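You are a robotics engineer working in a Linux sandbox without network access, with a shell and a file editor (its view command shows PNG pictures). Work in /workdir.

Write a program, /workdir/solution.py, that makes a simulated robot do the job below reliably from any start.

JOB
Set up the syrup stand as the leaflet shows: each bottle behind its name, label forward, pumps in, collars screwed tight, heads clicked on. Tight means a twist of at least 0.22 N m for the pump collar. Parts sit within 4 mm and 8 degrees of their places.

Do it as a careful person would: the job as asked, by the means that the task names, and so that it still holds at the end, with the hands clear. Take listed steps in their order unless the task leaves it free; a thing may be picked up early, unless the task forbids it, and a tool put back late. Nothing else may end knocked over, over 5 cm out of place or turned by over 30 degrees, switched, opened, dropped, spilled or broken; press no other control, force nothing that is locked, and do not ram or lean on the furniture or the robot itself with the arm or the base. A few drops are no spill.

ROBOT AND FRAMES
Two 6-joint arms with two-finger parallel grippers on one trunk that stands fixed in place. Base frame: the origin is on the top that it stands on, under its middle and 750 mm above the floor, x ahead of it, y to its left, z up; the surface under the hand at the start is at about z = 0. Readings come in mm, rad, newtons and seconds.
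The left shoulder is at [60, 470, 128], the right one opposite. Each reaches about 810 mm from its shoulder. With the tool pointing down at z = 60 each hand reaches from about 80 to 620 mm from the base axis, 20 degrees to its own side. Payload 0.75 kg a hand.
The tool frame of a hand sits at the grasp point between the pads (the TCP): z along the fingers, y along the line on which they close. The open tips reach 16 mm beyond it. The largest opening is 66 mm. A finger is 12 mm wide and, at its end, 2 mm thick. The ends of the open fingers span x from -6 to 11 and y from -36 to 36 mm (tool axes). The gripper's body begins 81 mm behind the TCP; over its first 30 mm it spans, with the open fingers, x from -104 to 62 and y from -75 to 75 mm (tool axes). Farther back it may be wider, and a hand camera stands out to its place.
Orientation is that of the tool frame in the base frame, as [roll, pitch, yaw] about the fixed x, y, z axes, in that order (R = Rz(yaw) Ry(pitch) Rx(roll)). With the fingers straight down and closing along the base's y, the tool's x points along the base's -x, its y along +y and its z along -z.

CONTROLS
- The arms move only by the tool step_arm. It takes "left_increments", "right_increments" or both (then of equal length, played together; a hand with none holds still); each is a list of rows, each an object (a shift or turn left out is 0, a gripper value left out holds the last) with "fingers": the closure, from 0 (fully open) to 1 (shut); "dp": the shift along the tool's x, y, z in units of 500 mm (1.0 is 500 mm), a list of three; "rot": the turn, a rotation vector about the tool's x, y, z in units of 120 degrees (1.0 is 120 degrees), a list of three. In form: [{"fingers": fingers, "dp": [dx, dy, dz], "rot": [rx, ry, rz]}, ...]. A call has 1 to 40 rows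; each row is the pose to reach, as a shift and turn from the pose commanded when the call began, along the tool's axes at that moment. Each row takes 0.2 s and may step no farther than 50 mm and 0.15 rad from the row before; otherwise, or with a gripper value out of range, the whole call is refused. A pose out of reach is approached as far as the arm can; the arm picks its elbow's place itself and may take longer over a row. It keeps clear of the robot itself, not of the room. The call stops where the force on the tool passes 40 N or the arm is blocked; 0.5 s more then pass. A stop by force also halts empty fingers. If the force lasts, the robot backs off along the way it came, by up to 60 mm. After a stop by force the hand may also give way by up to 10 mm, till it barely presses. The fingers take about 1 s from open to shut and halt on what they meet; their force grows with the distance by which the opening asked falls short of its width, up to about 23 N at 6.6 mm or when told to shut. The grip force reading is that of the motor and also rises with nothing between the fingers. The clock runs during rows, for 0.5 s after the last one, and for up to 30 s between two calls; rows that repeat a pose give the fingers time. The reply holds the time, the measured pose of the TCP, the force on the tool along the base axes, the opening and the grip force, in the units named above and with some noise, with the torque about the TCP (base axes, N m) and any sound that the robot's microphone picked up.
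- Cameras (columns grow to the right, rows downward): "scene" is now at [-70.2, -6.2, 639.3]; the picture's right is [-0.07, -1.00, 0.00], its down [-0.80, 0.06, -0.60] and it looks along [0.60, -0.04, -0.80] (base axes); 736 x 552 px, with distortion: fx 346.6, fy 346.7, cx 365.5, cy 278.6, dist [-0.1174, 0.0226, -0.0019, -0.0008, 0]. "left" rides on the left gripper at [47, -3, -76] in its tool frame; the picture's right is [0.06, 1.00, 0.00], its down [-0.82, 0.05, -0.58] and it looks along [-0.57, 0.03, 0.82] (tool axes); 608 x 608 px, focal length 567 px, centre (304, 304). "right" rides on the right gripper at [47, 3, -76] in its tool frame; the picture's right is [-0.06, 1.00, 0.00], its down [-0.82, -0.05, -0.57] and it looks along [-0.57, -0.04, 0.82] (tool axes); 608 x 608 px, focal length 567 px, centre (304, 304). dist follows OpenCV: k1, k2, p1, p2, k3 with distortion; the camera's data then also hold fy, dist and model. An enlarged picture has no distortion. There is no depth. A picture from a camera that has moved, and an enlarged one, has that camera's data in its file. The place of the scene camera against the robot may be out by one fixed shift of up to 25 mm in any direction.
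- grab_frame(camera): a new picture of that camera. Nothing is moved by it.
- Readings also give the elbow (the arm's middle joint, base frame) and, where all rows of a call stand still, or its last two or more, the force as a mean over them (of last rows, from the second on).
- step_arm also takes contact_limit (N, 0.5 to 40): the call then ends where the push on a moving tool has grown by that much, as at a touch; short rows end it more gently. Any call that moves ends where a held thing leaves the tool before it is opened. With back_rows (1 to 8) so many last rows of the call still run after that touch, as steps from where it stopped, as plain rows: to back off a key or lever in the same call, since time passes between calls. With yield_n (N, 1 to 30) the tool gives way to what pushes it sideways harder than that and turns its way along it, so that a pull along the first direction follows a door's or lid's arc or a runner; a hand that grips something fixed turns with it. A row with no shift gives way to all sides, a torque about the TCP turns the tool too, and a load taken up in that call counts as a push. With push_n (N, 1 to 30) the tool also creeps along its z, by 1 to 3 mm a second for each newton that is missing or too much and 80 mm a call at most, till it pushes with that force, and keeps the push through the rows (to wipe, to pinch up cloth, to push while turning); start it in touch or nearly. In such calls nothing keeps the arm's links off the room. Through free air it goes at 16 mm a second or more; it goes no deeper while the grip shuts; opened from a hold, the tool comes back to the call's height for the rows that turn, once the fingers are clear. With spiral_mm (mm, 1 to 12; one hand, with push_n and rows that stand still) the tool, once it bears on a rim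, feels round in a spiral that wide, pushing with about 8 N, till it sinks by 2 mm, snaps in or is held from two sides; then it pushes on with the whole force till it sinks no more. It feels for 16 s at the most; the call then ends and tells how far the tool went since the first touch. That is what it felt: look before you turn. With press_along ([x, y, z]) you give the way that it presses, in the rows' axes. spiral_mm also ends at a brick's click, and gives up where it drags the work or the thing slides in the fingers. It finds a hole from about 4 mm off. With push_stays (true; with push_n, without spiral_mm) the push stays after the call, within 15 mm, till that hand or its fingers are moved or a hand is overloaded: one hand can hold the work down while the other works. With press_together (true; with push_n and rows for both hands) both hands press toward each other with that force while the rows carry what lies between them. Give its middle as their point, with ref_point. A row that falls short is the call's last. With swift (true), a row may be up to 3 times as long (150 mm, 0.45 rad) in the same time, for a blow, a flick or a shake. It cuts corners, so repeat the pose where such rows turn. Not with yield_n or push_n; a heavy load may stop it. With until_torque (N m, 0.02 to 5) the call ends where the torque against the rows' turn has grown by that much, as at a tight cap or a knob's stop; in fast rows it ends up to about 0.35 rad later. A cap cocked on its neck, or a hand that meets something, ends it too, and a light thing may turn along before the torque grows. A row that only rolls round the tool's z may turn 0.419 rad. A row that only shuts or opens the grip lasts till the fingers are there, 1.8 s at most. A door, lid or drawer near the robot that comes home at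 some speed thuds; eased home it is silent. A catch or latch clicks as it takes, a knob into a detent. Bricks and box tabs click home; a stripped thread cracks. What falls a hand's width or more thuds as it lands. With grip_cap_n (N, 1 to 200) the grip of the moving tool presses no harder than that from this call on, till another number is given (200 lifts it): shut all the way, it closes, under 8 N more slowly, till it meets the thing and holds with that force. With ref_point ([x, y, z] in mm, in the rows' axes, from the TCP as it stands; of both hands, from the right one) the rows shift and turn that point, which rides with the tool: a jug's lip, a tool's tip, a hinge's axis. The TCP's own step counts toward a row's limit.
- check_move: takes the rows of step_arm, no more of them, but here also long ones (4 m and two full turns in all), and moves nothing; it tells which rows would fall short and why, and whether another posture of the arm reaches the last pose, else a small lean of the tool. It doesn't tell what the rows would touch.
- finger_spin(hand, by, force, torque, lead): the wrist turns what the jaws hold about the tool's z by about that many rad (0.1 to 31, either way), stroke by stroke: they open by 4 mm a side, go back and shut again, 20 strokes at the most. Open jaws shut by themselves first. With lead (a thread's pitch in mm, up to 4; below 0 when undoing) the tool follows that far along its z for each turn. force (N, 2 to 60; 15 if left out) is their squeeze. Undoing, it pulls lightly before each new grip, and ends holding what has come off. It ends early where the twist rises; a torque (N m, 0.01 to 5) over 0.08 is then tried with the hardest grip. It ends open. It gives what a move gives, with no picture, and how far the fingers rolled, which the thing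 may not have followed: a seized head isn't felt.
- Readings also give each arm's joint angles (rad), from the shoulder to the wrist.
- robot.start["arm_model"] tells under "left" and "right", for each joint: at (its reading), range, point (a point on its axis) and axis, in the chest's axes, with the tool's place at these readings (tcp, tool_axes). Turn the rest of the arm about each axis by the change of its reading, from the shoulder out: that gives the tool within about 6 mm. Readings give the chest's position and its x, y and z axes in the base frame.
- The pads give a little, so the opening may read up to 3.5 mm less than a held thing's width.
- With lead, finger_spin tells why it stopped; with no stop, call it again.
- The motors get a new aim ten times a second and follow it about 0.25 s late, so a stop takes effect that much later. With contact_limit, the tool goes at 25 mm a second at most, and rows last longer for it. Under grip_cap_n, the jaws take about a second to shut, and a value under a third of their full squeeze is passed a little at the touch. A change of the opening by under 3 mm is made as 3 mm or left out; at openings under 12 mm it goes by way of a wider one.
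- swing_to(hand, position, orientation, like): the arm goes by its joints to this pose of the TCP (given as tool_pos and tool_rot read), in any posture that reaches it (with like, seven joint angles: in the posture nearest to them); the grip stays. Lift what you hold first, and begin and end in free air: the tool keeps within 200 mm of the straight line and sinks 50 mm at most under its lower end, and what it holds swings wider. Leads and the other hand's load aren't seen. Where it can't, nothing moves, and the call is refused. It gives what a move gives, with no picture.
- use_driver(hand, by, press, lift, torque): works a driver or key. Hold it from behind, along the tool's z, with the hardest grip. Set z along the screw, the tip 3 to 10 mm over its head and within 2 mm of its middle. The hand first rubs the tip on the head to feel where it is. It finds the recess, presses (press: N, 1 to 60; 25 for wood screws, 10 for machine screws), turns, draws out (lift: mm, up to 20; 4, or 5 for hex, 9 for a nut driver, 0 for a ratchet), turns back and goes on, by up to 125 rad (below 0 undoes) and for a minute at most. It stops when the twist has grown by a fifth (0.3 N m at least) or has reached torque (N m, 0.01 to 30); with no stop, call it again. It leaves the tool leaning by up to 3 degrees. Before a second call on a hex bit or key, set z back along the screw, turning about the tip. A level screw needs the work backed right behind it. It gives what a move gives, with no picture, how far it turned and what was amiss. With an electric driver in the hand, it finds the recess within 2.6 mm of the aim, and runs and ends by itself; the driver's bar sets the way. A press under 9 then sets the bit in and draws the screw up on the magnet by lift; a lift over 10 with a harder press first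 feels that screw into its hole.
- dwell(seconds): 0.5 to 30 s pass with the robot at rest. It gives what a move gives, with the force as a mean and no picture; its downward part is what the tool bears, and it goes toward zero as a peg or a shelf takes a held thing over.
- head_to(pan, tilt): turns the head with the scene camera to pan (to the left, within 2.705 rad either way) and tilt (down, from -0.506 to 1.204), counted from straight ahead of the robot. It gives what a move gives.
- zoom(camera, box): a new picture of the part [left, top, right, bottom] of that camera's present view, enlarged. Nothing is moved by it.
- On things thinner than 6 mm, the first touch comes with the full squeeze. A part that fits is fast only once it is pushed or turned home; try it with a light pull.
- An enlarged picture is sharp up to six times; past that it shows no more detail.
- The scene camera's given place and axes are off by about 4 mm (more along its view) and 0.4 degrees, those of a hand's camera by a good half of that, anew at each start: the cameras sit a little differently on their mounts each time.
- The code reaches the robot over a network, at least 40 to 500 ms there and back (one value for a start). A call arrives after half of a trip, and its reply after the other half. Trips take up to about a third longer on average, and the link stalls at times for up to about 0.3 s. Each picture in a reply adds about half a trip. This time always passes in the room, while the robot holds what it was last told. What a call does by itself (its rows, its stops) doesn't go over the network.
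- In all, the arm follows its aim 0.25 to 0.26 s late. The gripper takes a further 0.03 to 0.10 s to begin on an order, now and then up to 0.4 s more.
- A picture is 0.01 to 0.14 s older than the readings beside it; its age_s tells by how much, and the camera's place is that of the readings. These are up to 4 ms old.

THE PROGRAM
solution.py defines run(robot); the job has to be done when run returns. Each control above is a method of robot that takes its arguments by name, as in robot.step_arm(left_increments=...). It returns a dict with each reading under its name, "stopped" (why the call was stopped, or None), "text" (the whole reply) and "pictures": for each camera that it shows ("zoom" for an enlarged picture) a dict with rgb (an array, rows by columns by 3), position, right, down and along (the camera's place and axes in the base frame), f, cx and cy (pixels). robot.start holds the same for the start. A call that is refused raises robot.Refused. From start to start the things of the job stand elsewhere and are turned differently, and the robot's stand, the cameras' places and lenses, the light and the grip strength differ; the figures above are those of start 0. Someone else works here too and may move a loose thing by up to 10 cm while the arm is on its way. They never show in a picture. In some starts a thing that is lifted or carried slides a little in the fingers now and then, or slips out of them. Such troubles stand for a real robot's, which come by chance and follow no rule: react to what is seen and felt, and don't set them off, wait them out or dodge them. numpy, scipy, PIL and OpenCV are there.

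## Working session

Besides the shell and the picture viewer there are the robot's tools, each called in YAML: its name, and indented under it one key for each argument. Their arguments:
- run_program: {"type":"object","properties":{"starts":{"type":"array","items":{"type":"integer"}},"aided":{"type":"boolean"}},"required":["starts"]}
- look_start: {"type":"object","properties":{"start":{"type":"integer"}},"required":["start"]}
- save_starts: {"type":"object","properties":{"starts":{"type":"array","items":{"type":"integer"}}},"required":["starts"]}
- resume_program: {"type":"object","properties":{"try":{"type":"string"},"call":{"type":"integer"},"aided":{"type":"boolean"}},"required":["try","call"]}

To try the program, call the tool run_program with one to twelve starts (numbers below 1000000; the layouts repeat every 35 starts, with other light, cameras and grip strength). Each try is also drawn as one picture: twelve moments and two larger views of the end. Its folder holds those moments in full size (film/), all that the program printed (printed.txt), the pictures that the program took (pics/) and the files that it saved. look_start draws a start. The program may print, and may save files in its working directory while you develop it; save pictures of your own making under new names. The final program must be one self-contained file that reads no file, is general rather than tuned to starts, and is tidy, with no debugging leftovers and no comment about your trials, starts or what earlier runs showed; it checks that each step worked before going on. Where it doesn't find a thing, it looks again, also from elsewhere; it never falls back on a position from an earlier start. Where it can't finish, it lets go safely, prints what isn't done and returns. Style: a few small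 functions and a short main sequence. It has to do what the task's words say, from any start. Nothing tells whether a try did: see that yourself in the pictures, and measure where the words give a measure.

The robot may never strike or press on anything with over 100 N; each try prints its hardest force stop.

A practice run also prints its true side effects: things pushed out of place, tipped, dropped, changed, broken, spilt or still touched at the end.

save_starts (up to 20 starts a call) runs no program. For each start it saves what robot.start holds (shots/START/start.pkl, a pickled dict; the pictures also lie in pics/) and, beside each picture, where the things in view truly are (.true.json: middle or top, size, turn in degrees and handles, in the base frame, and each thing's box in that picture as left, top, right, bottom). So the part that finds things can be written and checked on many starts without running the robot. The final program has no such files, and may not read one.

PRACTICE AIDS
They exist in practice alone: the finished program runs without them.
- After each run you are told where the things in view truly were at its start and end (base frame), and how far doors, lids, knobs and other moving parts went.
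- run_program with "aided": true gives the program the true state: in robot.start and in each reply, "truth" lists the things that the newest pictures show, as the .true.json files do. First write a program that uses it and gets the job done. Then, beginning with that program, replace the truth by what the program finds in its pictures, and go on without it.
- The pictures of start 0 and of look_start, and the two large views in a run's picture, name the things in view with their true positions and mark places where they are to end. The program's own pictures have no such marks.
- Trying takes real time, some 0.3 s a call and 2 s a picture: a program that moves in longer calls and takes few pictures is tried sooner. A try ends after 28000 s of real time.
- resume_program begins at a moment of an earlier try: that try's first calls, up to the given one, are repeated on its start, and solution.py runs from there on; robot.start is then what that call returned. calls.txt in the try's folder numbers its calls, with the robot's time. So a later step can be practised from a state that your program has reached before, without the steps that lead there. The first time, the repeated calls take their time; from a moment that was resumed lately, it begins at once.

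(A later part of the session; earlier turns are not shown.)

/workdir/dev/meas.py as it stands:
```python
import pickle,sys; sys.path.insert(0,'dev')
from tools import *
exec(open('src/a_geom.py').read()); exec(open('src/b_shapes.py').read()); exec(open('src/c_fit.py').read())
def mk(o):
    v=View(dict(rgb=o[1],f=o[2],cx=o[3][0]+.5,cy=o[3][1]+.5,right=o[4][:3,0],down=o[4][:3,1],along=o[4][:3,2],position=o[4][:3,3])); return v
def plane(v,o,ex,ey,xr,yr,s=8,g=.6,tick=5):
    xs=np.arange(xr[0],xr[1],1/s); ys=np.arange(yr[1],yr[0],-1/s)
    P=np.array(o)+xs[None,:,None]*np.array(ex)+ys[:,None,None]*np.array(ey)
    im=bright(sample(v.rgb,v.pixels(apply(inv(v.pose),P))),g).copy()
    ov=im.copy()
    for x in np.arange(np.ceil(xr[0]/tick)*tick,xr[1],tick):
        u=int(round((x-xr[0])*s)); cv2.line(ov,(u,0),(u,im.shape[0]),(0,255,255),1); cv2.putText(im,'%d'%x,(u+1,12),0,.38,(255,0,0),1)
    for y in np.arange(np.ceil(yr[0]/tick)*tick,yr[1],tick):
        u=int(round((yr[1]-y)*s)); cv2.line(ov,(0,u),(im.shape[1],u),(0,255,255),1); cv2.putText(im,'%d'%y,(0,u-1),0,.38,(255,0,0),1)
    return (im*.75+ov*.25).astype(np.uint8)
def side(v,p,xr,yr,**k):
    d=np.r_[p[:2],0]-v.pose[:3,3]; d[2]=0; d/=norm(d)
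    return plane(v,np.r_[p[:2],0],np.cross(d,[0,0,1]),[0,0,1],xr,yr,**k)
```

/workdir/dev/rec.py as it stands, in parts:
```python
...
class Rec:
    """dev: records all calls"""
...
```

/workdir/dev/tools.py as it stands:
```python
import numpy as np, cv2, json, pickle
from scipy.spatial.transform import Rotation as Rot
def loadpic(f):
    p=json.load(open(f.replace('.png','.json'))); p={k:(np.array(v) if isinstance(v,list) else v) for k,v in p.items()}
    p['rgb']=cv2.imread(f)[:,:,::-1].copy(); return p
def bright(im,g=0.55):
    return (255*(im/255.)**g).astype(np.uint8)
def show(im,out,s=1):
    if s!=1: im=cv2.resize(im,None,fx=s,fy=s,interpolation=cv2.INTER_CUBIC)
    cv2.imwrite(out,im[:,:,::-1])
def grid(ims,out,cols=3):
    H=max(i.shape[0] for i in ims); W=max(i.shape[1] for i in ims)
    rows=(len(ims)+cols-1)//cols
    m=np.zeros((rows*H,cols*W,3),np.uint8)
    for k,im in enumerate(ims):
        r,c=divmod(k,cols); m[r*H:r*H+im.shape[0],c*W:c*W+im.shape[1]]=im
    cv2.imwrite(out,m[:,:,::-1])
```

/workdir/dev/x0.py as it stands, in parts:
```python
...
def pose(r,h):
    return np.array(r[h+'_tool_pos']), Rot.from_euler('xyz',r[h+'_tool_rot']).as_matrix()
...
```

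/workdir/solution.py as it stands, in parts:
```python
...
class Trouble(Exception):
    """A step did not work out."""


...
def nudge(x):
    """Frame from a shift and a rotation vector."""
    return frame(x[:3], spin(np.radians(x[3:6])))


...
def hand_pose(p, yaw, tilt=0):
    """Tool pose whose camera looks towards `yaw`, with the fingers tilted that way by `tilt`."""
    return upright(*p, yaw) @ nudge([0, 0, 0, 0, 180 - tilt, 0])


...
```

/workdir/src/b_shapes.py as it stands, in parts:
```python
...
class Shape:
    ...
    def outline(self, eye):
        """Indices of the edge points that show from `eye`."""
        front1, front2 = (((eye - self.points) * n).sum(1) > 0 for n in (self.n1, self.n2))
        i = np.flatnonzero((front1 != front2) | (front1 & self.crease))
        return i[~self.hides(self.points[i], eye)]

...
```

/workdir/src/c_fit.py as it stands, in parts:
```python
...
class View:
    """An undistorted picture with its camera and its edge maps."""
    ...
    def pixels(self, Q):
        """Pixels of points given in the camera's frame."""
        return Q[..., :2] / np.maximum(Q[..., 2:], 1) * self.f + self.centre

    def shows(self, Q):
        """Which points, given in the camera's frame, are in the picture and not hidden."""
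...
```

```bash
cd /workdir; head -20 runs/010_start0/printed.txt; head -20 runs/010_start36/printed.txt
```

```text
-30.0 t=5.9 [ 9.1 30.3  2.5  3.8 15.1  8.7] [-20.9   0.3 -27.5 -26.2 -14.9 -21.3] [-0.9, 1.4, -4.0]
-30.0 t=7.0 [ 8.2 29.9 -0.5  2.9 17.5  7.9] [-21.8  -0.1 -30.5 -27.1 -12.5 -22.1] [1.1, 1.5, -3.5]
-30.0 t=8.2 [ 8.1 29.  -0.5  3.  16.4  7.8] [-21.9  -1.  -30.5 -27.  -13.6 -22.2] [1.7, 2.9, -3.9]
-27.0 t=9.4 [ 4.8 26.2 -4.9  0.2 10.6  4.6] [-22.2  -0.8 -31.9 -26.8 -16.4 -22.4] [0.6, 0.7, -2.1]
-24.0 t=10.6 [ 1.5 21.7 -2.1 -1.9  5.3  1.3] [-22.5  -2.3 -26.1 -25.9 -18.7 -22.7] [5.1, 8.4, 2.4]
-21.0 t=11.8 [-0.1 18.4 -4.7 -5.   2.2 -0.4] [-21.1  -2.6 -25.7 -26.  -18.8 -21.4] [3.7, 4.5, 1.4]
-18.0 t=13.0 [-1.8 15.7 -3.7 -4.3  2.2 -2.4] [-19.8  -2.3 -21.7 -22.3 -15.8 -20.4] [3.1, 4.6, 2.6]
-15.0 t=14.2 [-1.6 12.3 -0.8 -5.7 -0.2 -2.4] [-16.6  -2.7 -15.8 -20.7 -15.2 -17.4] [3.0, 2.0, 1.7]
-12.0 t=15.4 [-2.2  9.5 -0.6 -2.1 -1.3 -1.6] [-14.2  -2.5 -12.6 -14.1 -13.3 -13.6] [2.1, 4.0, 1.7]
 -9.0 t=16.6 [-2.6  6.   0.1 -3.5  0.5 -2.1] [-11.6  -3.   -8.9 -12.5  -8.5 -11.1] [-0.9, -2.8, -0.9]
 -6.0 t=17.7 [-4.5  7.2  0.2 -2.   3.4 -1.5] [-10.5   1.2  -5.8  -8.   -2.6  -7.5] [-1.6, -4.1, -0.4]
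 -3.0 t=18.9 [-4.8  4.9  2.  -6.1 -0.  -2.7] [-7.8  1.9 -1.  -9.1 -3.  -5.7] [1.6, 2.4, 3.0]
  0.0 t=20.1 [-3.1  6.3  2.  -5.4 -0.4 -0.2] [-3.1  6.3  2.  -5.4 -0.4 -0.2] [-0.9, -2.4, -0.5]
  3.0 t=21.3 [-4.1  6.9  2.8 -3.4  0.3  0.4] [-1.1  9.9  5.8 -0.4  3.3  3.4] [-1.1, -3.2, 1.6]
  3.0 t=22.5 [-3.8  8.2  1.9 -3.5  2.   0.7] [-0.8 11.2  4.9 -0.5  5.   3.7] [-0.7, -2.8, -0.5]
  3.0 t=23.7 [-3.6  7.4  3.6 -3.5  0.1 -1.1] [-0.6 10.4  6.6 -0.5  3.1  1.9] [-1.4, -1.6, 0.0]
  0.0 t=24.9 [-0.4 12.5  6.1 -0.5  3.4  4.2] [-0.4 12.5  6.1 -0.5  3.4  4.2] [-0.7, -0.4, 0.6]
 -3.0 t=26.1 [ 3.7 15.  10.1 -0.6 -1.1  3.4] [ 0.7 12.   7.1 -3.6 -4.1  0.4] [1.7, 1.8, 1.3]
 -6.0 t=27.2 [ 6.4 18.2 12.4  0.4  2.3  6.2] [ 0.4 12.2  6.4 -5.6 -3.7  0.2] [-0.3, -1.3, -1.8]
 -9.0 t=28.4 [ 5.1 21.  15.1  1.5  2.8  5.1] [-3.9 12.   6.1 -7.5 -6.2 -3.9] [-0.4, 0.6, -2.4]
-30.0 t=5.1 [ 6.4 36.   7.5 -0.3  7.9  7.4] [-23.6   6.  -22.5 -30.3 -22.1 -22.6] [1.2, 2.8, -3.5]
-30.0 t=5.8 [ 4.4 32.1  6.   0.3  3.2  5.5] [-25.6   2.1 -24.  -29.7 -26.8 -24.5] [0.8, 1.7, -1.6]
-30.0 t=6.6 [ 4.3 31.2  6.6  0.4  1.5  5.4] [-25.7   1.2 -23.4 -29.6 -28.5 -24.6] [1.6, 2.7, -1.9]
-27.0 t=7.4 [ 2.1 26.8  5.4 -2.5 -5.8  3.3] [-24.9  -0.2 -21.6 -29.5 -32.8 -23.7] [4.0, 5.9, 0.3]
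-24.0 t=8.2 [-0.2 23.7  1.8 -0.8 -0.9  0.3] [-24.2  -0.3 -22.2 -24.8 -24.9 -23.7] [1.3, 2.4, -1.1]
-21.0 t=8.9 [-2.5 21.1 -0.6  0.1 -2.7 -2.3] [-23.5   0.1 -21.6 -20.9 -23.7 -23.3] [3.4, 4.9, 1.3]
-18.0 t=9.7 [-3.6 17.9 -0.3 -1.4 -1.7 -2.7] [-21.6  -0.1 -18.3 -19.4 -19.7 -20.7] [3.6, 5.0, 1.3]
-15.0 t=10.5 [ 0.1 15.3  0.9 -3.8 -4.2 -1.1] [-14.9   0.3 -14.1 -18.8 -19.2 -16.1] [2.5, 4.5, 1.5]
-12.0 t=11.4 [ 1.2 11.3  4.4 -5.3 -5.5 -0.2] [-10.8  -0.7  -7.6 -17.3 -17.5 -12.2] [2.4, 3.1, 2.1]
 -9.0 t=12.2 [-2.1  7.6  5.1  0.7 -8.2 -5.2] [-11.1  -1.4  -3.9  -8.3 -17.2 -14.2] [2.2, 3.3, 1.5]
 -6.0 t=12.9 [-1.2  4.3  6.9 -0.7 -6.6 -4.6] [ -7.2  -1.7   0.9  -6.7 -12.6 -10.6] [1.0, 2.5, 2.4]
 -3.0 t=13.7 [-0.5  2.7  5.4 -3.9 -7.4 -5.8] [ -3.5  -0.3   2.4  -6.9 -10.4  -8.8] [0.4, 1.1, 1.9]
  0.0 t=14.5 [-3.   2.7  2.6 -0.3 -7.4  2.1] [-3.   2.7  2.6 -0.3 -7.4  2.1] [-0.3, -1.5, 2.3]
  3.0 t=15.2 [-3.4  4.1  4.3  1.5 -7.4  1.3] [-0.4  7.1  7.3  4.5 -4.4  4.3] [0.9, 0.4, 2.4]
  3.0 t=16.0 [-3.1  5.3  3.3  1.5 -5.7  1.6] [-0.1  8.3  6.3  4.5 -2.7  4.6] [-0.1, 0.2, 2.0]
  3.0 t=16.8 [-3.1  4.9  4.6  1.5 -6.5  1.7] [-0.1  7.9  7.6  4.5 -3.5  4.7] [-0.5, -0.5, 1.8]
  0.0 t=17.5 [ 0.4  7.6  8.3  0.5 -4.   5.4] [ 0.4  7.6  8.3  0.5 -4.   5.4] [-1.1, -1.3, -0.5]
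 -3.0 t=18.3 [ 2.8 11.3 10.4  3.5  0.2 -1.2] [-0.2  8.3  7.4  0.5 -2.8 -4.2] [-1.2, -1.2, -0.6]
 -6.0 t=19.1 [ 2.7 14.3 11.7 -0.5  3.6 -0.8] [-3.3  8.3  5.7 -6.5 -2.4 -6.8] [-3.1, -4.8, -2.0]
 -9.0 t=19.9 [ 3.4 17.5 12.8  1.7  3.3 -1. ] [ -5.6   8.5   3.8  -7.3  -5.7 -10. ] [-1.5, -2.6, -3.3]
```

```bash
cd /workdir; mkdir -p old; cp src/*.py old/; cat > src/a_geom.py <<'E'
import cv2
import numpy as np
from numpy.linalg import inv, norm
from scipy.spatial import ConvexHull
from scipy.spatial.transform import Rotation


class Trouble(Exception):
    """A step did not work out."""


# ---------------------------------------------------------------- frames (mm, degrees)

def frame(p=(0, 0, 0), R=np.eye(3)):
    T = np.zeros(np.broadcast_shapes(np.shape(p)[:-1], R.shape[:-2]) + (4, 4))
    T[..., :3, :3], T[..., :3, 3], T[..., 3, 3] = R, p, 1
    return T


def nudge(x):
    """Frame from a shift and a rotation vector."""
    return frame(x[:3], cv2.Rodrigues(np.radians(x[3:6]))[0])


def upright(x=0, y=0, z=0, yaw=0):
    return nudge([x, y, z, 0, 0, yaw])


def raised(T, dz):
    return upright(z=dz) @ T


def apply(T, P):
    return (np.asarray(P) @ T[..., :3, :3].swapaxes(-1, -2)) + (T[:3, 3] if T.ndim == 2 else T[:, None, :3, 3])


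def rotvec(T):
    return Rotation.from_matrix(T[..., :3, :3]).as_rotvec()


def yaw_of(T):
    return np.degrees(np.arctan2(T[1, 0], T[0, 0]))


def lean_of(T):
    return np.degrees(np.arccos(np.clip(T[2, 2], -1, 1)))


def wrap(angle):
    return (angle + 180) % 360 - 180


def spread_of(*sigmas):
    return np.diag(np.square(np.hstack(sigmas).astype(float)))


DOWN = nudge([0, 0, 0, 0, 180, 0])


def hand_pose(p, yaw, tilt=0):
    """Tool pose whose camera looks towards `yaw`, with the fingers tilted that way by `tilt`."""
    return upright(*p, yaw) @ nudge([0, 0, 0, 0, -tilt, 0]) @ DOWN
E
cat > src/d_arm.py <<'E'


# ---------------------------------------------------------------- arms

UPPER_ARM, ELBOW_OFFSET, FOREARM, WRIST = 305.94, 0.1974, 300.0, 199.7
JOINT_RANGE = np.array([[-3.0, -1.75, 0.45, -2.9, 0.25, -2.95], [3.0, 1.18, 3.05, 2.9, 2.15, 2.95]])
SAG, DEAD_BAND = np.array([0, 15, 6, 0, 1, 0]) / 1000, np.array([2.5, 8, 5, 2, 2, 2]) / 1000


class Arm:
    """One arm, moved in true poses: its readings are corrected by `error`, which is found by eye."""

    def __init__(self, robot, name):
        self.robot, self.name = robot, name
        self.shoulder = np.add(robot.start["arm_model"][name]["point"][1], robot.start["chest position"])
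        # joint offsets, camera mount, arm base
        self.error = np.zeros(18)
        self.spread = spread_of([1.5, 1, 1, 4, 2, 1.5], [2] * 3, [0.3] * 3, [10] * 3, [0.3] * 3)
        self.way = np.zeros(6)
        self.read(robot.start)
        self.mount = inv(self.forward(self.q)) @ View(robot.start["pictures"][name]).pose

    def forward(self, q):
        """Tool poses as read, for joint angles."""
        waist, upper, fore = q[..., 0], q[..., 1] + ELBOW_OFFSET, q[..., 1] + q[..., 2]
        out, up = (UPPER_ARM * f(upper) + FOREARM * f(fore) for f in (np.sin, np.cos))
        R = (Rotation.from_euler("ZY", np.stack([waist, fore], -1)) * Rotation.from_euler("ZYZ", q[..., 3:])).as_matrix()
        return frame(self.shoulder + np.stack([out * np.cos(waist), out * np.sin(waist), up], -1) + WRIST * R[..., 2], R)

    def inverse(self, T):
        """Joint angles for tool poses as read."""
        x, y, z = (T[..., :3, 3] - WRIST * T[..., :3, 2] - self.shoulder).T
        bend = np.arccos(np.clip((x * x + y * y + z * z - UPPER_ARM ** 2 - FOREARM ** 2) / (2 * UPPER_ARM * FOREARM), -1, 1))
        upper = np.arctan2(np.hypot(x, y), z) - np.arctan2(FOREARM * np.sin(bend), UPPER_ARM + FOREARM * np.cos(bend))
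        waist = np.arctan2(y, x)
        wrist = Rotation.from_euler("ZY", np.stack([waist, upper + bend], -1)).inv() * Rotation.from_matrix(T[..., :3, :3])
        return np.concatenate([np.stack([waist, upper - ELBOW_OFFSET, bend + ELBOW_OFFSET], -1), wrist.as_euler("ZYZ")], -1)

    def base(self, error=None):
        return frame(self.shoulder) @ nudge((self.error if error is None else error)[12:]) @ frame(-self.shoulder)

    def tool(self, q=None, error=None):
        q, error = self.q if q is None else q, self.error if error is None else error
        return self.base(error) @ self.forward(q + np.radians(error[:6]))

    def camera(self, q=None, error=None):
        return self.tool(q, error) @ self.mount @ nudge((self.error if error is None else error)[6:12])

    def joints(self, T):
        """Joint readings at which the tool truly is at T."""
        return self.inverse(inv(self.base()) @ T) - np.radians(self.error[:6])

    def room(self, T):
        """How far (rad) the joints are from their ends."""
        q = self.joints(T)
        return np.minimum(q - JOINT_RANGE[0], JOINT_RANGE[1] - q).min(-1)

    def line(self, poses, step=30):
        """Poses, one a row, on straight lines through the given ones, easing in and out."""
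        marks = []
        for T in poses:
            yaw, *lean = Rotation.from_matrix((T @ DOWN)[:3, :3]).as_euler("ZYX", degrees=True)
            ahead = np.degrees(np.arctan2(*(T[:3, 3] - self.shoulder)[1::-1]))
            marks.append(np.r_[T[:3, 3], ahead + wrap(yaw - ahead), lean])
        rows = []
        for a, b in zip(marks, marks[1:]):
            size = max(norm((b - a)[:3]) / step, np.abs(b - a)[3:].sum() / 5.5)
            n = int(size + min(size, 2)) + 1
            speed = np.minimum(np.minimum(np.arange(n), np.arange(n)[::-1]) + 1, 3)
            rows += list(a + np.outer(speed.cumsum() / speed.sum(), b - a))
        rows = np.array(rows)
        return frame(rows[:, :3], Rotation.from_euler("ZYX", rows[:, 3:], degrees=True).as_matrix()) @ DOWN

    def read(self, reply):
        value = lambda key: np.array(reply[f"{self.name}_{key}"], float)
        self.q = self.inverse(frame(value("tool_pos"), Rotation.from_euler("xyz", value("tool_rot")).as_matrix()))
        self.opening, self.force = float(value("opening")), value("ft_force")
        return reply

    def rows(self, path):
        """Rows that lead through true poses; a joint that turns round is led across its dead band."""
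        way, mark = self.way, self.q
        aims = [mark - SAG + way * DEAD_BAND]
        for q in self.joints(path):
            moved = np.abs(q - mark) > 0.002
            way, mark = np.where(moved, np.sign(q - mark), way), np.where(moved, q, mark)
            aims.append(q - SAG + way * DEAD_BAND)
        aims = self.forward(np.array(aims))
        return [{"dp": (D[:3, 3] / 500).tolist(), "rot": (rotvec(D) / np.radians(120)).tolist()}
                for D in inv(aims[0]) @ aims[1:]], way

    def play(self, rows, **options):
        return self.read(self.robot.step_arm(**{self.name + "_increments": rows}, **options))

    def follow(self, path, **options):
        if self.room(path).min() < -0.04:
            raise Trouble(f"the {self.name} arm cannot reach")
        for part in np.array_split(path, len(path) // 39 + 1):
            rows, self.way = self.rows(part)
            reply = self.play(rows + rows[-1:], **options)
            if reply["stopped"]:
                break
        return reply

    def move(self, T, step=30, **options):
        return self.follow(self.line([self.tool(), T], step), **options)

    def settle(self, T, within=0.6, tries=6):
        """Creep up on T until the readings say that the tool is there."""
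        for _ in range(tries):
            D = inv(self.tool()) @ T
            if max(norm(D[:3, 3]), 60 * norm(rotvec(D))) < within:
                break
            self.move(T, 10)

    def grip(self, opening, **options):
        """Set the fingers' opening; 0 shuts them on what is between."""
        return self.play([{"fingers": float(np.clip(1 - opening / 66, 0, 1))}] * 2, **options)

    def look(self, box=None):
        reply = self.robot.zoom(camera=self.name, box=box) if box else self.robot.grab_frame(camera=self.name)
        view = View(reply["pictures"]["zoom" if box else self.name])
        view.q = self.inverse(view.pose @ inv(self.mount))
        view.pose = self.camera(view.q)
        return view
E
cat > dev/e6.py <<'E'
def run(robot):
    robot=Rec(robot); OUT=[]
    arm=Arm(robot,'right')
    print(arm.q, robot.start['right_joint angles'])
    rng=np.random.default_rng(1)
    def err(T):
        D=inv(arm.tool())@T; return np.r_[T[:3,3]-arm.tool()[:3,3],np.degrees(rotvec(D))].round(1)
    for p,yaw,tilt in [([263,-130,240],60,0),([263,-30,210],40,0),([263,55,260],60,25),([263,-215,240],0,0),([150,-250,230],0,0),([383,-310,260],40,0)]:
        T=hand_pose(p,yaw,tilt); arm.move(T); print(p,'first',err(T),robot.last['clock'])
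        for k in range(5):
            arm.move(T,10); print('     settle',err(T),arm.way)
        for dz in (-15,-25,-30):
            arm.move(raised(T,dz),10); print('     down',err(raised(T,dz)))
    r=robot.head_to(pan=-0.3,tilt=0.7)
    T0=hand_pose([280,-150,330],-22,-30)
    arm.move(hand_pose([280,-150,330],-22,0))
    for k,T in enumerate([T0,T0@upright(yaw=90),T0@upright(yaw=-90)]):
        arm.move(T); arm.settle(T,tries=2)
        for o in ((66,26) if k==0 else (66,)):
            arm.grip(o)
            w=robot.zoom(camera='scene',box=[368-130,276-130,368+130,276+65])['pictures']['zoom']; w=View(w)
            OUT.append(('g',w.rgb,w.f,w.centre,w.pose,arm.tool(),arm.opening))
    pickle.dump(OUT,open('out.pkl','wb'))
E
cat src/a_geom.py src/b_shapes.py src/c_fit.py src/d_arm.py dev/rec.py dev/e6.py > solution.py
python3 - <<'E'
exec(open('/workdir/solution.py').read())
class R: start=pickle.load(open('/workdir/shots/0/start.pkl','rb'))
for n in ('left','right'):
    a=Arm(R,n); print(a.q.round(4)*1000,R.start[n+'_joint angles'],a.tool()[:3,3],R.start[n+'_tool_pos'])
for p,yaw,tilt in [([263,-130,240],60,0),([263,-30,210],40,0),([263,55,260],60,25),([263,-215,240],0,0),([150,-250,230],0,0),([383,-310,260],40,0),([280,-150,330],-22,-30),([280,-150,330],-22,0)]:
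    T=hand_pose(p,yaw,tilt); P=a.line([a.tool(),T]); print(a.room(T),len(P),a.room(P).min(),a.joints(T))
E
```

```text
[   2.4  -57.9 1481.8    0.5 1729.7    4.1] [-0.002, -0.058, 0.0, 1.482, 0.0, 1.731, -0.003] [396.8 470.8 275.1] [396.8, 470.8, 275.1]
[ 225.3 -221.3 1639.4   -3.3 1734.5  224.2] [0.225, -0.22, 0.0, 1.637, -0.003, 1.737, 0.225] [ 339.8 -406.6  279.7] [339.8, -406.6, 279.7]
0.5070958664807195 14 0.4194873807999 [ 1.03  0.12  1.37  0.    1.64 -0.01]
0.44562679666005556 16 0.42131554575350605 [ 1.14  0.46  0.98 -0.    1.7   0.44]
0.41082014755797863 18 0.41082014755797863 [ 1.23  0.47  0.86 -0.08  1.38  0.18]
0.555934065565826 10 0.42131027134504073 [ 0.9  -0.11  1.66  0.    1.59  0.9 ]
0.571729916652612 11 0.42138565021445373 [ 1.18 -0.4   1.97 -0.    1.58  1.18]
0.47140485222482265 10 0.41894252041011604 [ 0.46  0.01  1.46  0.    1.68 -0.24]
0.05329639032298994 12 0.053296390322990383 [0.74 0.28 0.94 0.55 2.1  1.36]
0.1777622136656738 11 0.17776221366567402 [ 0.97  0.18  0.99 -0.    1.97  1.35]
```

run_program:
  starts: [0,37]

```text
start 0: the program crashed; ended at 122 s after 68 calls; force stops 0; side effects: none; picture: runs/011_start0/film.png
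truly, at the start (base frame, mm): vanilla syrup middle [267.0, 221.0, 66.0], turned -110.0 degrees; dip pump middle [383.0, -255.0, 82.0], turned -90.0 degrees; cherry syrup middle [363.0, 146.0, 66.0], turned -3.0 degrees; dip pump middle [383.0, -310.0, 82.0], turned -90.0 degrees; mint syrup middle [172.0, 86.0, 66.0], turned -109.0 degrees; dip pump middle [383.0, -365.0, 82.0], turned -90.0 degrees; pump collar middle [150.0, -246.0, 10.0], turned -127.0 degrees; pump head middle [63.0, -243.0, 10.0], turned -19.0 degrees; pump collar middle [245.0, -282.0, 10.0], turned -80.0 degrees; pump head middle [310.0, -262.0, 10.0], turned 27.0 degrees; pump collar middle [412.0, -139.0, 10.0], turned -57.0 degrees; pump head middle [217.0, -408.0, 10.0], turned -7.0 degrees; crank middle [391.0, 401.0, 19.0], turned -93.0 degrees; domed thumb nut middle [333.0, 470.0, 10.0], turned -90.0 degrees; mill case middle [313.0, 610.0, 53.0], turned -90.0 degrees; mill leaflet middle [567.0, 610.0, 133.0], turned -90.0 degrees
truly, at the end (base frame, mm): vanilla syrup middle [267.0, 221.0, 66.0], turned -110.0 degrees; dip pump middle [383.0, -255.0, 82.0], turned -90.0 degrees; cherry syrup middle [363.0, 146.0, 66.0], turned -3.0 degrees; dip pump middle [383.0, -310.0, 82.0], turned -90.0 degrees; mint syrup middle [172.0, 86.0, 66.0], turned -109.0 degrees; dip pump middle [383.0, -365.0, 82.0], turned -90.0 degrees; pump collar middle [150.0, -246.0, 10.0], turned -127.0 degrees; pump head middle [63.0, -243.0, 10.0], turned -19.0 degrees; pump collar middle [245.0, -282.0, 10.0], turned -80.0 degrees; pump head middle [310.0, -262.0, 10.0], turned 27.0 degrees; pump collar middle [412.0, -139.0, 10.0], turned -57.0 degrees; pump head middle [217.0, -408.0, 10.0],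 turned -7.0 degrees; crank middle [391.0, 401.0, 19.0], turned -93.0 degrees; domed thumb nut middle [333.0, 470.0, 10.0], turned -90.0 degrees; mill case middle [313.0, 610.0, 53.0], turned -90.0 degrees; mill leaflet middle [567.0, 610.0, 133.0], turned -90.0 degrees
4 -0.3] [-1. -1.  1. -1. -1.  1.]
     settle [-1.5 -0.   2.1 -0.2 -0.1  0.1] [-1. -1. -1. -1. -1. -1.]
     down [-0.6  0.5  2.8 -0.2 -0.4  0.1]
     down [-0.3 -0.1 -0.8  0.1  0.2  0. ]
     down [-0.1  0.4 -1.4  0.1 -0.  -0. ]
[263, -215, 240] first [ 2.7 -0.5 -3.3  0.7  0.4  0.1] 50.7
     settle [-0.4  1.   0.1  0.2 -0.   0. ] [-1.  1. -1. -1.  1. -1.]
     settle [-0.5  1.   0.1  0.2 -0.   0. ] [ 1.  1. -1. -1.  1.  1.]
     settle [ 1.   0.1  1.7 -0.5 -0.  -0.1] [ 1.  1. -1. -1.  1.  1.]
     settle [ 0.1 -0.2  0.   0.1 -0.1 -0.1] [-1. -1. -1.  1. -1. -1.]
     settle [-1.4 -0.1 -1.   0.1  0.2 -0.1] [-1. -1. -1. -1. -1. -1.]
     down [-0.3 -1.  -2.3  0.1  0.3 -0. ]
     down [ 1.4 -0.1 -1.4  0.1 -0.2  0. ]
     down [-0.3  0.   1.2 -0.1 -0.  -0. ]
[150, -250, 230] first [0.1 0.8 0.1 0.4 0.1 0.3] 65.7
     settle [ 0.   0.4  0.8 -0.2 -0.2 -0.2] [ 1.  1. -1. -1.  1.  1.]
     settle [ 0.8 -0.4  0.6 -0.2 -0.1 -0. ] [ 1.  1. -1. -1.  1.  1.]
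     settle [-0.2  0.3 -1.8  0.3  0.1  0.1] [-1. -1. -1. -1.  1. -1.]
     settle [-1.1 -0.5  0.4 -0.3 -0.  -0.4] [-1.  1.  1. -1.  1.  1.]
     settle [ 1.7  0.2 -0.6  0.6 -0.   0.1] [-1. -1.  1.  1. -1. -1.]
     down [-0.8 -0.7  1.5 -0.2 -0.2  0.1]
     down [ 0.2 -1.2 -1.4 -0.1  0.1  0.1]
     down [ 0.7  0.2 -0.2 -0.1  0.1  0.1]
[383, -310, 260] first [-1.2  0.5  2.5 -0.1 -0.  -0. ] 81.2
     settle [-1.1  0.6 -1.3  0.  -0.2 -0. ] [-1.  1. -1.  1.  1. -1.]
     settle [-0.4  0.2  1.   0.2 -0.2 -0.1] [ 1. -1.  1.  1. -1.  1.]
     settle [ 0.3 -0.7  0.2 -0.1 -0.2  0.2] [ 1. -1.  1. -1. -1.  1.]
     settle [ 0.6 -0.7 -0.6 -0.2  0.2 -0.1] [-1. -1.  1.  1. -1.  1.]
     settle [ 0.6 -0.3 -0.4 -0.   0.2 -0.1] [-1.  1.  1.  1.  1. -1.]
     down [ 0.7  0.1  0.8  0.1 -0.2  0.4]
     down [-1.1 -0.1  0.7  0.1  0.1  0.1]
     down [ 0.4  0.4  1.3 -0.2 -0.1 -0.3]
Traceback (most recent call last):
  File "solution.py", line 412, in run
    arm.move(T); arm.settle(T,tries=2)
    ~~~~~~~~^^^
  File "solution.py", line 349, in move
    return self.follow(self.line([self.tool(), T], step), **options)
           ~~~~~~~~~~~^^^^^^^^^^^^^^^^^^^^^^^^^^^^^^^^^^^^^^^^^^^^^^
  File "solution.py", line 340, in follow
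    raise Trouble(f"the {self.name} arm cannot reach")
<run_path>.Trouble: the right arm cannot reach

start 37: the program crashed; ended at 103 s after 68 calls; force stops 0; side effects: none; picture: runs/011_start37/film.png
truly, at the start (base frame, mm): vanilla syrup middle [344.0, 223.0, 66.0], turned -69.0 degrees; dip pump middle [383.0, -255.0, 82.0], turned -90.0 degrees; cherry syrup middle [340.0, 125.0, 66.0], turned -92.0 degrees; dip pump middle [383.0, -310.0, 82.0], turned -90.0 degrees; mint syrup middle [115.0, 9.0, 66.0], turned -105.0 degrees; dip pump middle [383.0, -365.0, 82.0], turned -90.0 degrees; pump collar middle [73.0, -246.0, 10.0], turned -111.0 degrees; pump head middle [172.0, -324.0, 10.0], turned 20.0 degrees; pump collar middle [150.0, -252.0, 10.0], turned -60.0 degrees; pump head middle [248.0, -328.0, 10.0], turned -69.0 degrees; pump collar middle [326.0, -259.0, 10.0], turned -167.0 degrees; pump head middle [314.0, -331.0, 10.0], turned 11.0 degrees; crank middle [391.0, 401.0, 19.0], turned -93.0 degrees; domed thumb nut middle [333.0, 470.0, 10.0], turned -90.0 degrees; mill case middle [313.0, 610.0, 53.0], turned -90.0 degrees; mill leaflet middle [567.0, 610.0, 133.0], turned -90.0 degrees
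truly, at the end (base frame, mm): vanilla syrup middle [344.0, 223.0, 66.0], turned -69.0 degrees; dip pump middle [383.0, -255.0, 82.0], turned -90.0 degrees; cherry syrup middle [340.0, 125.0, 66.0], turned -92.0 degrees; dip pump middle [383.0, -310.0, 82.0], turned -90.0 degrees; mint syrup middle [115.0, 9.0, 66.0], turned -105.0 degrees; dip pump middle [383.0, -365.0, 82.0], turned -90.0 degrees; pump collar middle [73.0, -246.0, 10.0], turned -111.0 degrees; pump head middle [172.0, -324.0, 10.0], turned 20.0 degrees; pump collar middle [150.0, -252.0, 10.0], turned -60.0 degrees; pump head middle [248.0, -328.0, 10.0], turned -69.0 degrees; pump collar middle [326.0, -259.0, 10.0], turned -167.0 degrees; pump head middle [314.0, -331.0, 10.0], turned 11.0 degrees; crank middle [391.0, 401.0, 19.0], turned -93.0 degrees; domed thumb nut middle [333.0, 470.0, 10.0], turned -90.0 degrees; mill case middle [313.0, 610.0, 53.0], turned -90.0 degrees; mill leaflet middle [567.0, 610.0, 133.0], turned -90.0 degrees
] [ 1.  1.  1. -1.  1. -1.]
     settle [ 0.8  0.1  0.8 -0.1 -0.2  0.1] [-1.  1.  1.  1.  1. -1.]
     down [-1.3 -1.6  4.1  0.  -0.5 -0.2]
     down [-0.3  1.6  0.3  0.2  0.1 -0.2]
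     down [ 0.5  0.6 -2.7 -0.  -0.   0. ]
[263, -215, 240] first [-0.8 -1.8 -1.6  1.   0.5 -0. ] 43.0
     settle [-0.2  1.   0.1  0.1  0.2  0. ] [-1.  1.  1. -1.  1.  1.]
     settle [-0.2  0.4  0.5 -0.2 -0.1  0. ] [-1.  1. -1.  1.  1.  1.]
     settle [ 0.5 -0.6  0.1 -0.1 -0.1  0. ] [-1. -1. -1.  1. -1.  1.]
     settle [ 0.6 -0.6  0.   0.1  0.1 -0. ] [-1. -1.  1.  1. -1.  1.]
     settle [ 0.6 -0.5  0.  -0.   0.1 -0. ] [-1. -1.  1.  1.  1. -1.]
     down [-0.1  1.7 -0.2 -0.2 -0.1 -0. ]
     down [-0.7 -0.2 -0.5  0.  -0.3  0. ]
     down [ 0.4  0.1  0.4 -0.   0.   0.1]
[150, -250, 230] first [-2.   0.9 -0.2  0.7  0.6  0.2] 55.3
     settle [ 0.8 -0.   1.3 -0.5 -0.2 -0.4] [ 1.  1. -1.  1.  1.  1.]
     settle [ 0.5  0.8 -1.   0.1 -0.2  0.2] [-1. -1. -1.  1. -1. -1.]
     settle [-0.3 -1.   0.4  0.  -0.   0.2] [ 1.  1. -1. -1. -1.  1.]
     settle [ 0.6 -0.1 -1.9  0.5  0.2 -0.3] [ 1. -1. -1. -1.  1.  1.]
     settle [-1.2 -0.8  1.5 -0.4 -0.1  0.2] [-1.  1. -1. -1.  1. -1.]
     down [ 1.   1.2 -0.8 -0.1  0.1 -0.3]
     down [ 0.2 -0.1 -0.  -0.3 -0.3  0.3]
     down [-0.2  0.1 -0.8  0.4  0.  -0.2]
[383, -310, 260] first [ 0.4 -2.8  1.6 -0.5 -0.1  0.2] 68.3
     settle [-1.   0.9  0.7  0.  -0.1  0.1] [-1. -1. -1.  1.  1. -1.]
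     settle [-0.4  0.4  0.   0.  -0.1  0.1] [ 1. -1. -1.  1.  1.  1.]
     settle [ 0.2  0.1 -0.7  0.  -0.   0.1] [ 1. -1.  1.  1. -1.  1.]
     settle [ 0.4 -0.1 -0.7  0.   0.1 -0.4] [ 1. -1.  1.  1. -1.  1.]
     settle [ 0.6 -0.2  1.6  0.1  0.  -0.4] [ 1.  1.  1.  1. -1. -1.]
     down [-0.2 -0.4 -2.9  0.  -0.1  0.6]
     down [ 0.9 -1.1  2.4 -0.   0.1  0.1]
     down [-0.   0.9  0.1  0.   0.1 -0.3]
Traceback (most recent call last):
  File "solution.py", line 412, in run
    arm.move(T); arm.settle(T,tries=2)
    ~~~~~~~~^^^
  File "solution.py", line 349, in move
    return self.follow(self.line([self.tool(), T], step), **options)
           ~~~~~~~~~~~^^^^^^^^^^^^^^^^^^^^^^^^^^^^^^^^^^^^^^^^^^^^^^
  File "solution.py", line 340, in follow
    raise Trouble(f"the {self.name} arm cannot reach")
<run_path>.Trouble: the right arm cannot reach
```

```bash
cd /workdir; cat runs/011_start0/printed.txt; cat runs/011_start37/printed.txt | cut -c1-52
```

```text
[ 0.23 -0.22  1.64 -0.    1.73  0.22] [0.225, -0.22, 0.0, 1.637, -0.003, 1.737, 0.225]
[263, -130, 240] first [-0.5  2.   0.8  0.5 -0.5 -0.3] 3.8
     settle [-0.1 -1.1  0.6 -0.1  0.1  0.2] [ 1.  1. -1. -1. -1. -1.]
     settle [-0.2 -1.2  0.5 -0.1  0.1  0.2] [ 1.  1. -1. -1.  1. -1.]
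     settle [ 0.5 -0.5 -0.7 -0.1 -0.1  0.3] [ 1. -1. -1. -1.  1. -1.]
     settle [-2.5  1.2 -0.9 -0.1 -0.1 -0.3] [-1. -1.  1. -1. -1. -1.]
     settle [-0.9  0.1 -0.3 -0.  -0.  -0.1] [ 1. -1.  1. -1. -1. -1.]
     down [ 2.8  0.1  2.1 -0.  -0.3  0.2]
     down [-0.2  0.3  0.3  0.3  0.4 -0.3]
     down [ 1.3 -0.3 -0.8  0.   0.3  0.2]
[263, -30, 210] first [ 1.   0.9  0.6  0.  -0.   0.1] 18.1
     settle [-0.3 -1.7 -0.3  0.  -0.   0.1] [ 1.  1. -1. -1.  1.  1.]
     settle [-0.5 -1.5 -0.2 -0.1 -0.  -0. ] [ 1. -1.  1. -1. -1.  1.]
     settle [ 0.1  0.9  4.9 -0.3 -0.6  0. ] [ 1. -1.  1. -1. -1.  1.]
     settle [-0.1  0.2  1.8 -0.2 -0.3 -0. ] [ 1. -1. -1. -1.  1.  1.]
     settle [-0.6 -0.9 -0.2  0.   0.1 -0. ] [ 1. -1. -1. -1. -1.  1.]
     down [ 0.   0.7 -1.1  0.1  0.2 -0. ]
     down [-0.6  0.  -1.7  0.1  0.3  0. ]
     down [-0.5  0.3 -3.8 -0.   0.1  0. ]
[263, 55, 260] first [-1.1  2.1  2.3  0.1 -0.3 -0.6] 33.9
     settle [ 1.2 -1.3 -1.6  0.1  0.4  0.2] [ 1.  1. -1. -1.  1. -1.]
     settle [ 0.6 -0.6 -0.8 -0.2  0.1  0.3] [-1.  1. -1. -1.  1. -1.]
     settle [-0.4 -0.6  0.1  0.2 -0.   0. ] [-1.  1.  1.  1. -1.  1.]
     settle [-0.8  0.4  3.1 -0.1 -0.4 -0.3] [-1. -1.  1. -1. -1.  1.]
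     settle [-1.5 -0.   2.1 -0.2 -0.1  0.1] [-1. -1. -1. -1. -1. -1.]
     down [-0.6  0.5  2.8 -0.2 -0.4  0.1]
     down [-0.3 -0.1 -0.8  0.1  0.2  0. ]
     down [-0.1  0.4 -1.4  0.1 -0.  -0. ]
[263, -215, 240] first [ 2.7 -0.5 -3.3  0.7  0.4  0.1] 50.7
     settle [-0.4  1.   0.1  0.2 -0.   0. ] [-1.  1. -1. -1.  1. -1.]
     settle [-0.5  1.   0.1  0.2 -0.   0. ] [ 1.  1. -1. -1.  1.  1.]
     settle [ 1.   0.1  1.7 -0.5 -0.  -0.1] [ 1.  1. -1. -1.  1.  1.]
     settle [ 0.1 -0.2  0.   0.1 -0.1 -0.1] [-1. -1. -1.  1. -1. -1.]
     settle [-1.4 -0.1 -1.   0.1  0.2 -0.1] [-1. -1. -1. -1. -1. -1.]
     down [-0.3 -1.  -2.3  0.1  0.3 -0. ]
     down [ 1.4 -0.1 -1.4  0.1 -0.2  0. ]
     down [-0.3  0.   1.2 -0.1 -0.  -0. ]
[150, -250, 230] first [0.1 0.8 0.1 0.4 0.1 0.3] 65.7
     settle [ 0.   0.4  0.8 -0.2 -0.2 -0.2] [ 1.  1. -1. -1.  1.  1.]
     settle [ 0.8 -0.4  0.6 -0.2 -0.1 -0. ] [ 1.  1. -1. -1.  1.  1.]
     settle [-0.2  0.3 -1.8  0.3  0.1  0.1] [-1. -1. -1. -1.  1. -1.]
     settle [-1.1 -0.5  0.4 -0.3 -0.  -0.4] [-1.  1.  1. -1.  1.  1.]
     settle [ 1.7  0.2 -0.6  0.6 -0.   0.1] [-1. -1.  1.  1. -1. -1.]
     down [-0.8 -0.7  1.5 -0.2 -0.2  0.1]
     down [ 0.2 -1.2 -1.4 -0.1  0.1  0.1]
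     down [ 0.7  0.2 -0.2 -0.1  0.1  0.1]
[383, -310, 260] first [-1.2  0.5  2.5 -0.1 -0.  -0. ] 81.2
     settle [-1.1  0.6 -1.3  0.  -0.2 -0. ] [-1.  1. -1.  1.  1. -1.]
     settle [-0.4  0.2  1.   0.2 -0.2 -0.1] [ 1. -1.  1.  1. -1.  1.]
     settle [ 0.3 -0.7  0.2 -0.1 -0.2  0.2] [ 1. -1.  1. -1. -1.  1.]
     settle [ 0.6 -0.7 -0.6 -0.2  0.2 -0.1] [-1. -1.  1.  1. -1.  1.]
     settle [ 0.6 -0.3 -0.4 -0.   0.2 -0.1] [-1.  1.  1.  1.  1. -1.]
     down [ 0.7  0.1  0.8  0.1 -0.2  0.4]
     down [-1.1 -0.1  0.7  0.1  0.1  0.1]
     down [ 0.4  0.4  1.3 -0.2 -0.1 -0.3]
Traceback (most recent call last):
  File "solution.py", line 412, in run
    arm.move(T); arm.settle(T,tries=2)
    ~~~~~~~~^^^
  File "solution.py", line 349, in move
    return self.follow(self.line([self.tool(), T], step), **options)
           ~~~~~~~~~~~^^^^^^^^^^^^^^^^^^^^^^^^^^^^^^^^^^^^^^^^^^^^^^
  File "solution.py", line 340, in follow
    raise Trouble(f"the {self.name} arm cannot reach")
<run_path>.Trouble: the right arm cannot reach
[ 0.24 -0.45  1.83 -0.    1.77  0.24] [0.241, -0.447
[263, -130, 240] first [ 0.1  0.3  2.4  0.4 -0.3 -0.
     settle [-0.1 -0.7 -0.2  0.3 -0.   0.5] [ 1.  1.
     settle [-0.4  0.7  1.3 -0.1 -0.3  0. ] [ 1. -1.
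     settle [ 0.   0.7  1.5 -0.1 -0.4  0. ] [ 1. -1.
     settle [ 0.4 -0.1  0.3 -0.2 -0.1  0. ] [ 1. -1.
     settle [-0.7 -0.7 -0.9  0.1  0.3 -0.1] [-1. -1.
     down [-0.2 -0.1 -1.4  0.1  0.2 -0.1]
     down [ 0.1  0.5 -0.6  0.1  0.2 -0.1]
     down [-0.8  0.  -2.1 -0.1  0.3  0.1]
[263, -30, 210] first [-1.  -1.2  1.6 -0.  -0.2  0.5
     settle [ 0.6 -0.3  4.2 -0.2 -0.6 -0.1] [ 1. -1.
     settle [ 1.4 -0.2  1.9 -0.1 -0.1 -0.1] [ 1. -1.
     settle [-1.2  0.3 -1.6 -0.   0.1 -0.2] [-1. -1.
     settle [-0.4  0.4  0.7  0.   0.  -0. ] [ 1. -1.
     settle [ 0.4  0.  -1.5 -0.   0.1  0.1] [ 1. -1.
     down [ 0.2 -0.6  2.3 -0.   0.   0.1]
     down [ 0.8  0.2 -0.7 -0.   0.   0.1]
     down [ 0.8  0.  -0.6 -0.   0.   0.1]
[263, 55, 260] first [-0.8  1.  -3.4 -0.1  0.3 -0.4]
     settle [ 0.2  0.3  0.2  0.2 -0.   0.2] [ 1.  1.
     settle [ 0.   0.1 -1.   0.   0.1  0.3] [ 1.  1.
     settle [-0.2 -0.   0.2  0.  -0.1 -0.2] [ 1.  1.
     settle [ 0.3 -0.2  0.3 -0.2  0.   0. ] [ 1.  1.
     settle [ 0.8  0.1  0.8 -0.1 -0.2  0.1] [-1.  1.
     down [-1.3 -1.6  4.1  0.  -0.5 -0.2]
     down [-0.3  1.6  0.3  0.2  0.1 -0.2]
     down [ 0.5  0.6 -2.7 -0.  -0.   0. ]
[263, -215, 240] first [-0.8 -1.8 -1.6  1.   0.5 -0.
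     settle [-0.2  1.   0.1  0.1  0.2  0. ] [-1.  1.
     settle [-0.2  0.4  0.5 -0.2 -0.1  0. ] [-1.  1.
     settle [ 0.5 -0.6  0.1 -0.1 -0.1  0. ] [-1. -1.
     settle [ 0.6 -0.6  0.   0.1  0.1 -0. ] [-1. -1.
     settle [ 0.6 -0.5  0.  -0.   0.1 -0. ] [-1. -1.
     down [-0.1  1.7 -0.2 -0.2 -0.1 -0. ]
     down [-0.7 -0.2 -0.5  0.  -0.3  0. ]
     down [ 0.4  0.1  0.4 -0.   0.   0.1]
[150, -250, 230] first [-2.   0.9 -0.2  0.7  0.6  0.
     settle [ 0.8 -0.   1.3 -0.5 -0.2 -0.4] [ 1.  1.
     settle [ 0.5  0.8 -1.   0.1 -0.2  0.2] [-1. -1.
     settle [-0.3 -1.   0.4  0.  -0.   0.2] [ 1.  1.
     settle [ 0.6 -0.1 -1.9  0.5  0.2 -0.3] [ 1. -1.
     settle [-1.2 -0.8  1.5 -0.4 -0.1  0.2] [-1.  1.
     down [ 1.   1.2 -0.8 -0.1  0.1 -0.3]
     down [ 0.2 -0.1 -0.  -0.3 -0.3  0.3]
     down [-0.2  0.1 -0.8  0.4  0.  -0.2]
[383, -310, 260] first [ 0.4 -2.8  1.6 -0.5 -0.1  0.
     settle [-1.   0.9  0.7  0.  -0.1  0.1] [-1. -1.
     settle [-0.4  0.4  0.   0.  -0.1  0.1] [ 1. -1.
     settle [ 0.2  0.1 -0.7  0.  -0.   0.1] [ 1. -1.
     settle [ 0.4 -0.1 -0.7  0.   0.1 -0.4] [ 1. -1.
     settle [ 0.6 -0.2  1.6  0.1  0.  -0.4] [ 1.  1.
     down [-0.2 -0.4 -2.9  0.  -0.1  0.6]
     down [ 0.9 -1.1  2.4 -0.   0.1  0.1]
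     down [-0.   0.9  0.1  0.   0.1 -0.3]
Traceback (most recent call last):
  File "solution.py", line 412, in run
    arm.move(T); arm.settle(T,tries=2)
    ~~~~~~~~^^^
  File "solution.py", line 349, in move
    return self.follow(self.line([self.tool(), T], s
           ~~~~~~~~~~~^^^^^^^^^^^^^^^^^^^^^^^^^^^^^^
  File "solution.py", line 340, in follow
    raise Trouble(f"the {self.name} arm cannot reach
<run_path>.Trouble: the right arm cannot reach
```

```bash
cd /workdir; cat > dev/rec.py <<'E'


import pickle, time
np.set_printoptions(suppress=True, linewidth=200, precision=2)
LOG = open('log.txt', 'w', buffering=1)
def log(*a):
    print(*[np.round(x, 2) if isinstance(x, (float, np.floating)) else x for x in a], file=LOG)
class Rec:
    """dev: records all calls"""
    def __init__(s, robot):
        s.robot, s.start, s.Refused = robot, robot.start, robot.Refused
        s.last = None; s.n = 0; s.clock = 0; s.truth = robot.start.get('truth')
    def __getattr__(s, name):
        def call(**kw):
            s.n += 1
            r = getattr(s.robot, name)(**kw)
            s.last = r; s.clock = r.get('clock', s.clock)
            if r.get('truth'): s.truth = r['truth']
            extra = [l for l in r['text'].split('\n') if l and not l.startswith(('left_', 'right_', 'chest', 'head pan', 'clock', 'left joints', 'right joints', 'stops so far', 'taken', 'truth')) and 'of its own' not in l]
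            if extra and name != 'check_move': log('      [%d %s t=%.0f]' % (s.n, name, s.clock), ' | '.join(extra)[:500])
            return r
        return call
def overlay(v, items, s=1.5, im=None):
    if im is None: im = cv2.resize((255*(v.rgb/255.)**.6).astype(np.uint8), None, fx=s, fy=s, interpolation=cv2.INTER_CUBIC)
    for n, (shape, M) in enumerate(items):
        Q = apply(M, shape.points[shape.outline(inv(M)[:3, 3])])
        for a, b in v.pixels(Q[v.shows(Q)]):
            cv2.circle(im, (int(round(((a+.5)*s-.5)*16)), int(round(((b+.5)*s-.5)*16))), 10, [(255,255,0),(0,255,255),(255,0,255)][n % 3], -1, cv2.LINE_AA, 4)
    return im
E
cat > dev/e6.py <<'E'
def run(robot):
    robot=Rec(robot); OUT=[]
    arm=Arm(robot,'right')
    r=robot.head_to(pan=-0.15,tilt=0.8)
    p=np.array([250,-40,300.]); d=p-[-70,-6,639]; d/=norm(d); z=np.cross([0,0,1],d); z/=norm(z); y=np.cross(z,-d)
    T0=frame(p,np.array([-d,y,z]).T)
    for k,T in enumerate([T0@upright(yaw=180),T0@upright(yaw=90),T0]):
        try: arm.read(robot.swing_to(hand='right',position=T[:3,3].tolist(),orientation=Rotation.from_matrix(T[:3,:3]).as_euler('xyz').tolist()))
        except robot.Refused as e: log(e); continue
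        for o in ((66,26) if k==0 else (66,)):
            arm.grip(o)
            w=robot.zoom(camera='scene',box=[368-60,276-130,368+260,276+110])['pictures']['zoom']; w=View(w)
            OUT.append(('g',w.rgb,w.f,w.centre,w.pose,arm.tool(),arm.opening))
    pickle.dump(OUT,open('out.pkl','wb'))
E
cat src/a_geom.py src/b_shapes.py src/c_fit.py src/d_arm.py dev/rec.py dev/e6.py > solution.py
```

```text
(no output)
```

run_program:
  starts: [0]

```text
start 0: the program ran to its end; ended at 23 s after 12 calls; force stops 0; side effects: none; picture: runs/012_start0/film.png
truly, at the start (base frame, mm): vanilla syrup middle [267.0, 221.0, 66.0], turned -110.0 degrees; dip pump middle [383.0, -255.0, 82.0], turned -90.0 degrees; cherry syrup middle [363.0, 146.0, 66.0], turned -3.0 degrees; dip pump middle [383.0, -310.0, 82.0], turned -90.0 degrees; mint syrup middle [172.0, 86.0, 66.0], turned -109.0 degrees; dip pump middle [383.0, -365.0, 82.0], turned -90.0 degrees; pump collar middle [150.0, -246.0, 10.0], turned -127.0 degrees; pump head middle [63.0, -243.0, 10.0], turned -19.0 degrees; pump collar middle [245.0, -282.0, 10.0], turned -80.0 degrees; pump head middle [310.0, -262.0, 10.0], turned 27.0 degrees; pump collar middle [412.0, -139.0, 10.0], turned -57.0 degrees; pump head middle [217.0, -408.0, 10.0], turned -7.0 degrees; crank middle [391.0, 401.0, 19.0], turned -93.0 degrees; domed thumb nut middle [333.0, 470.0, 10.0], turned -90.0 degrees; mill case middle [313.0, 610.0, 53.0], turned -90.0 degrees; mill leaflet middle [567.0, 610.0, 133.0], turned -90.0 degrees
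truly, at the end (base frame, mm): vanilla syrup middle [267.0, 221.0, 66.0], turned -110.0 degrees; dip pump middle [383.0, -255.0, 82.0], turned -90.0 degrees; cherry syrup middle [363.0, 146.0, 66.0], turned -3.0 degrees; dip pump middle [383.0, -310.0, 82.0], turned -90.0 degrees; mint syrup middle [172.0, 86.0, 66.0], turned -109.0 degrees; dip pump middle [383.0, -365.0, 82.0], turned -90.0 degrees; pump collar middle [150.0, -246.0, 10.0], turned -127.0 degrees; pump head middle [63.0, -243.0, 10.0], turned -19.0 degrees; pump collar middle [245.0, -282.0, 10.0], turned -80.0 degrees; pump head middle [310.0, -262.0, 10.0], turned 27.0 degrees; pump collar middle [412.0, -139.0, 10.0], turned -57.0 degrees; pump head middle [217.0, -408.0, 10.0], turned -7.0 degrees; crank middle [391.0, 401.0, 19.0], turned -93.0 degrees; domed thumb nut middle [333.0, 470.0, 10.0], turned -90.0 degrees; mill case middle [313.0, 610.0, 53.0], turned -90.0 degrees; mill leaflet middle [567.0, 610.0, 133.0], turned -90.0 degrees
```

```bash
cd /workdir; cat runs/012_start0/log.txt; cat > tmp/v2.py <<'E'
exec(open('dev/meas.py').read())
O=pickle.load(open('runs/012_start0/out.pkl','rb')); V=[mk(o) for o in O]
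ims=[]
for o,v in zip(O,V):
    T=o[5]; d=T[:3,3]-v.pose[:3,3]; k=0 if abs(d@T[:3,1])>abs(d@T[:3,0]) else 1
    ims.append(plane(v,T[:3,3],T[:3,2],T[:3,k],(-250,40),(-120,110),s=2.3,tick=20,g=.45))
grid(ims,'tmp/a.png',2)
E
python3 tmp/v2.py
```

```text
(no output)
```

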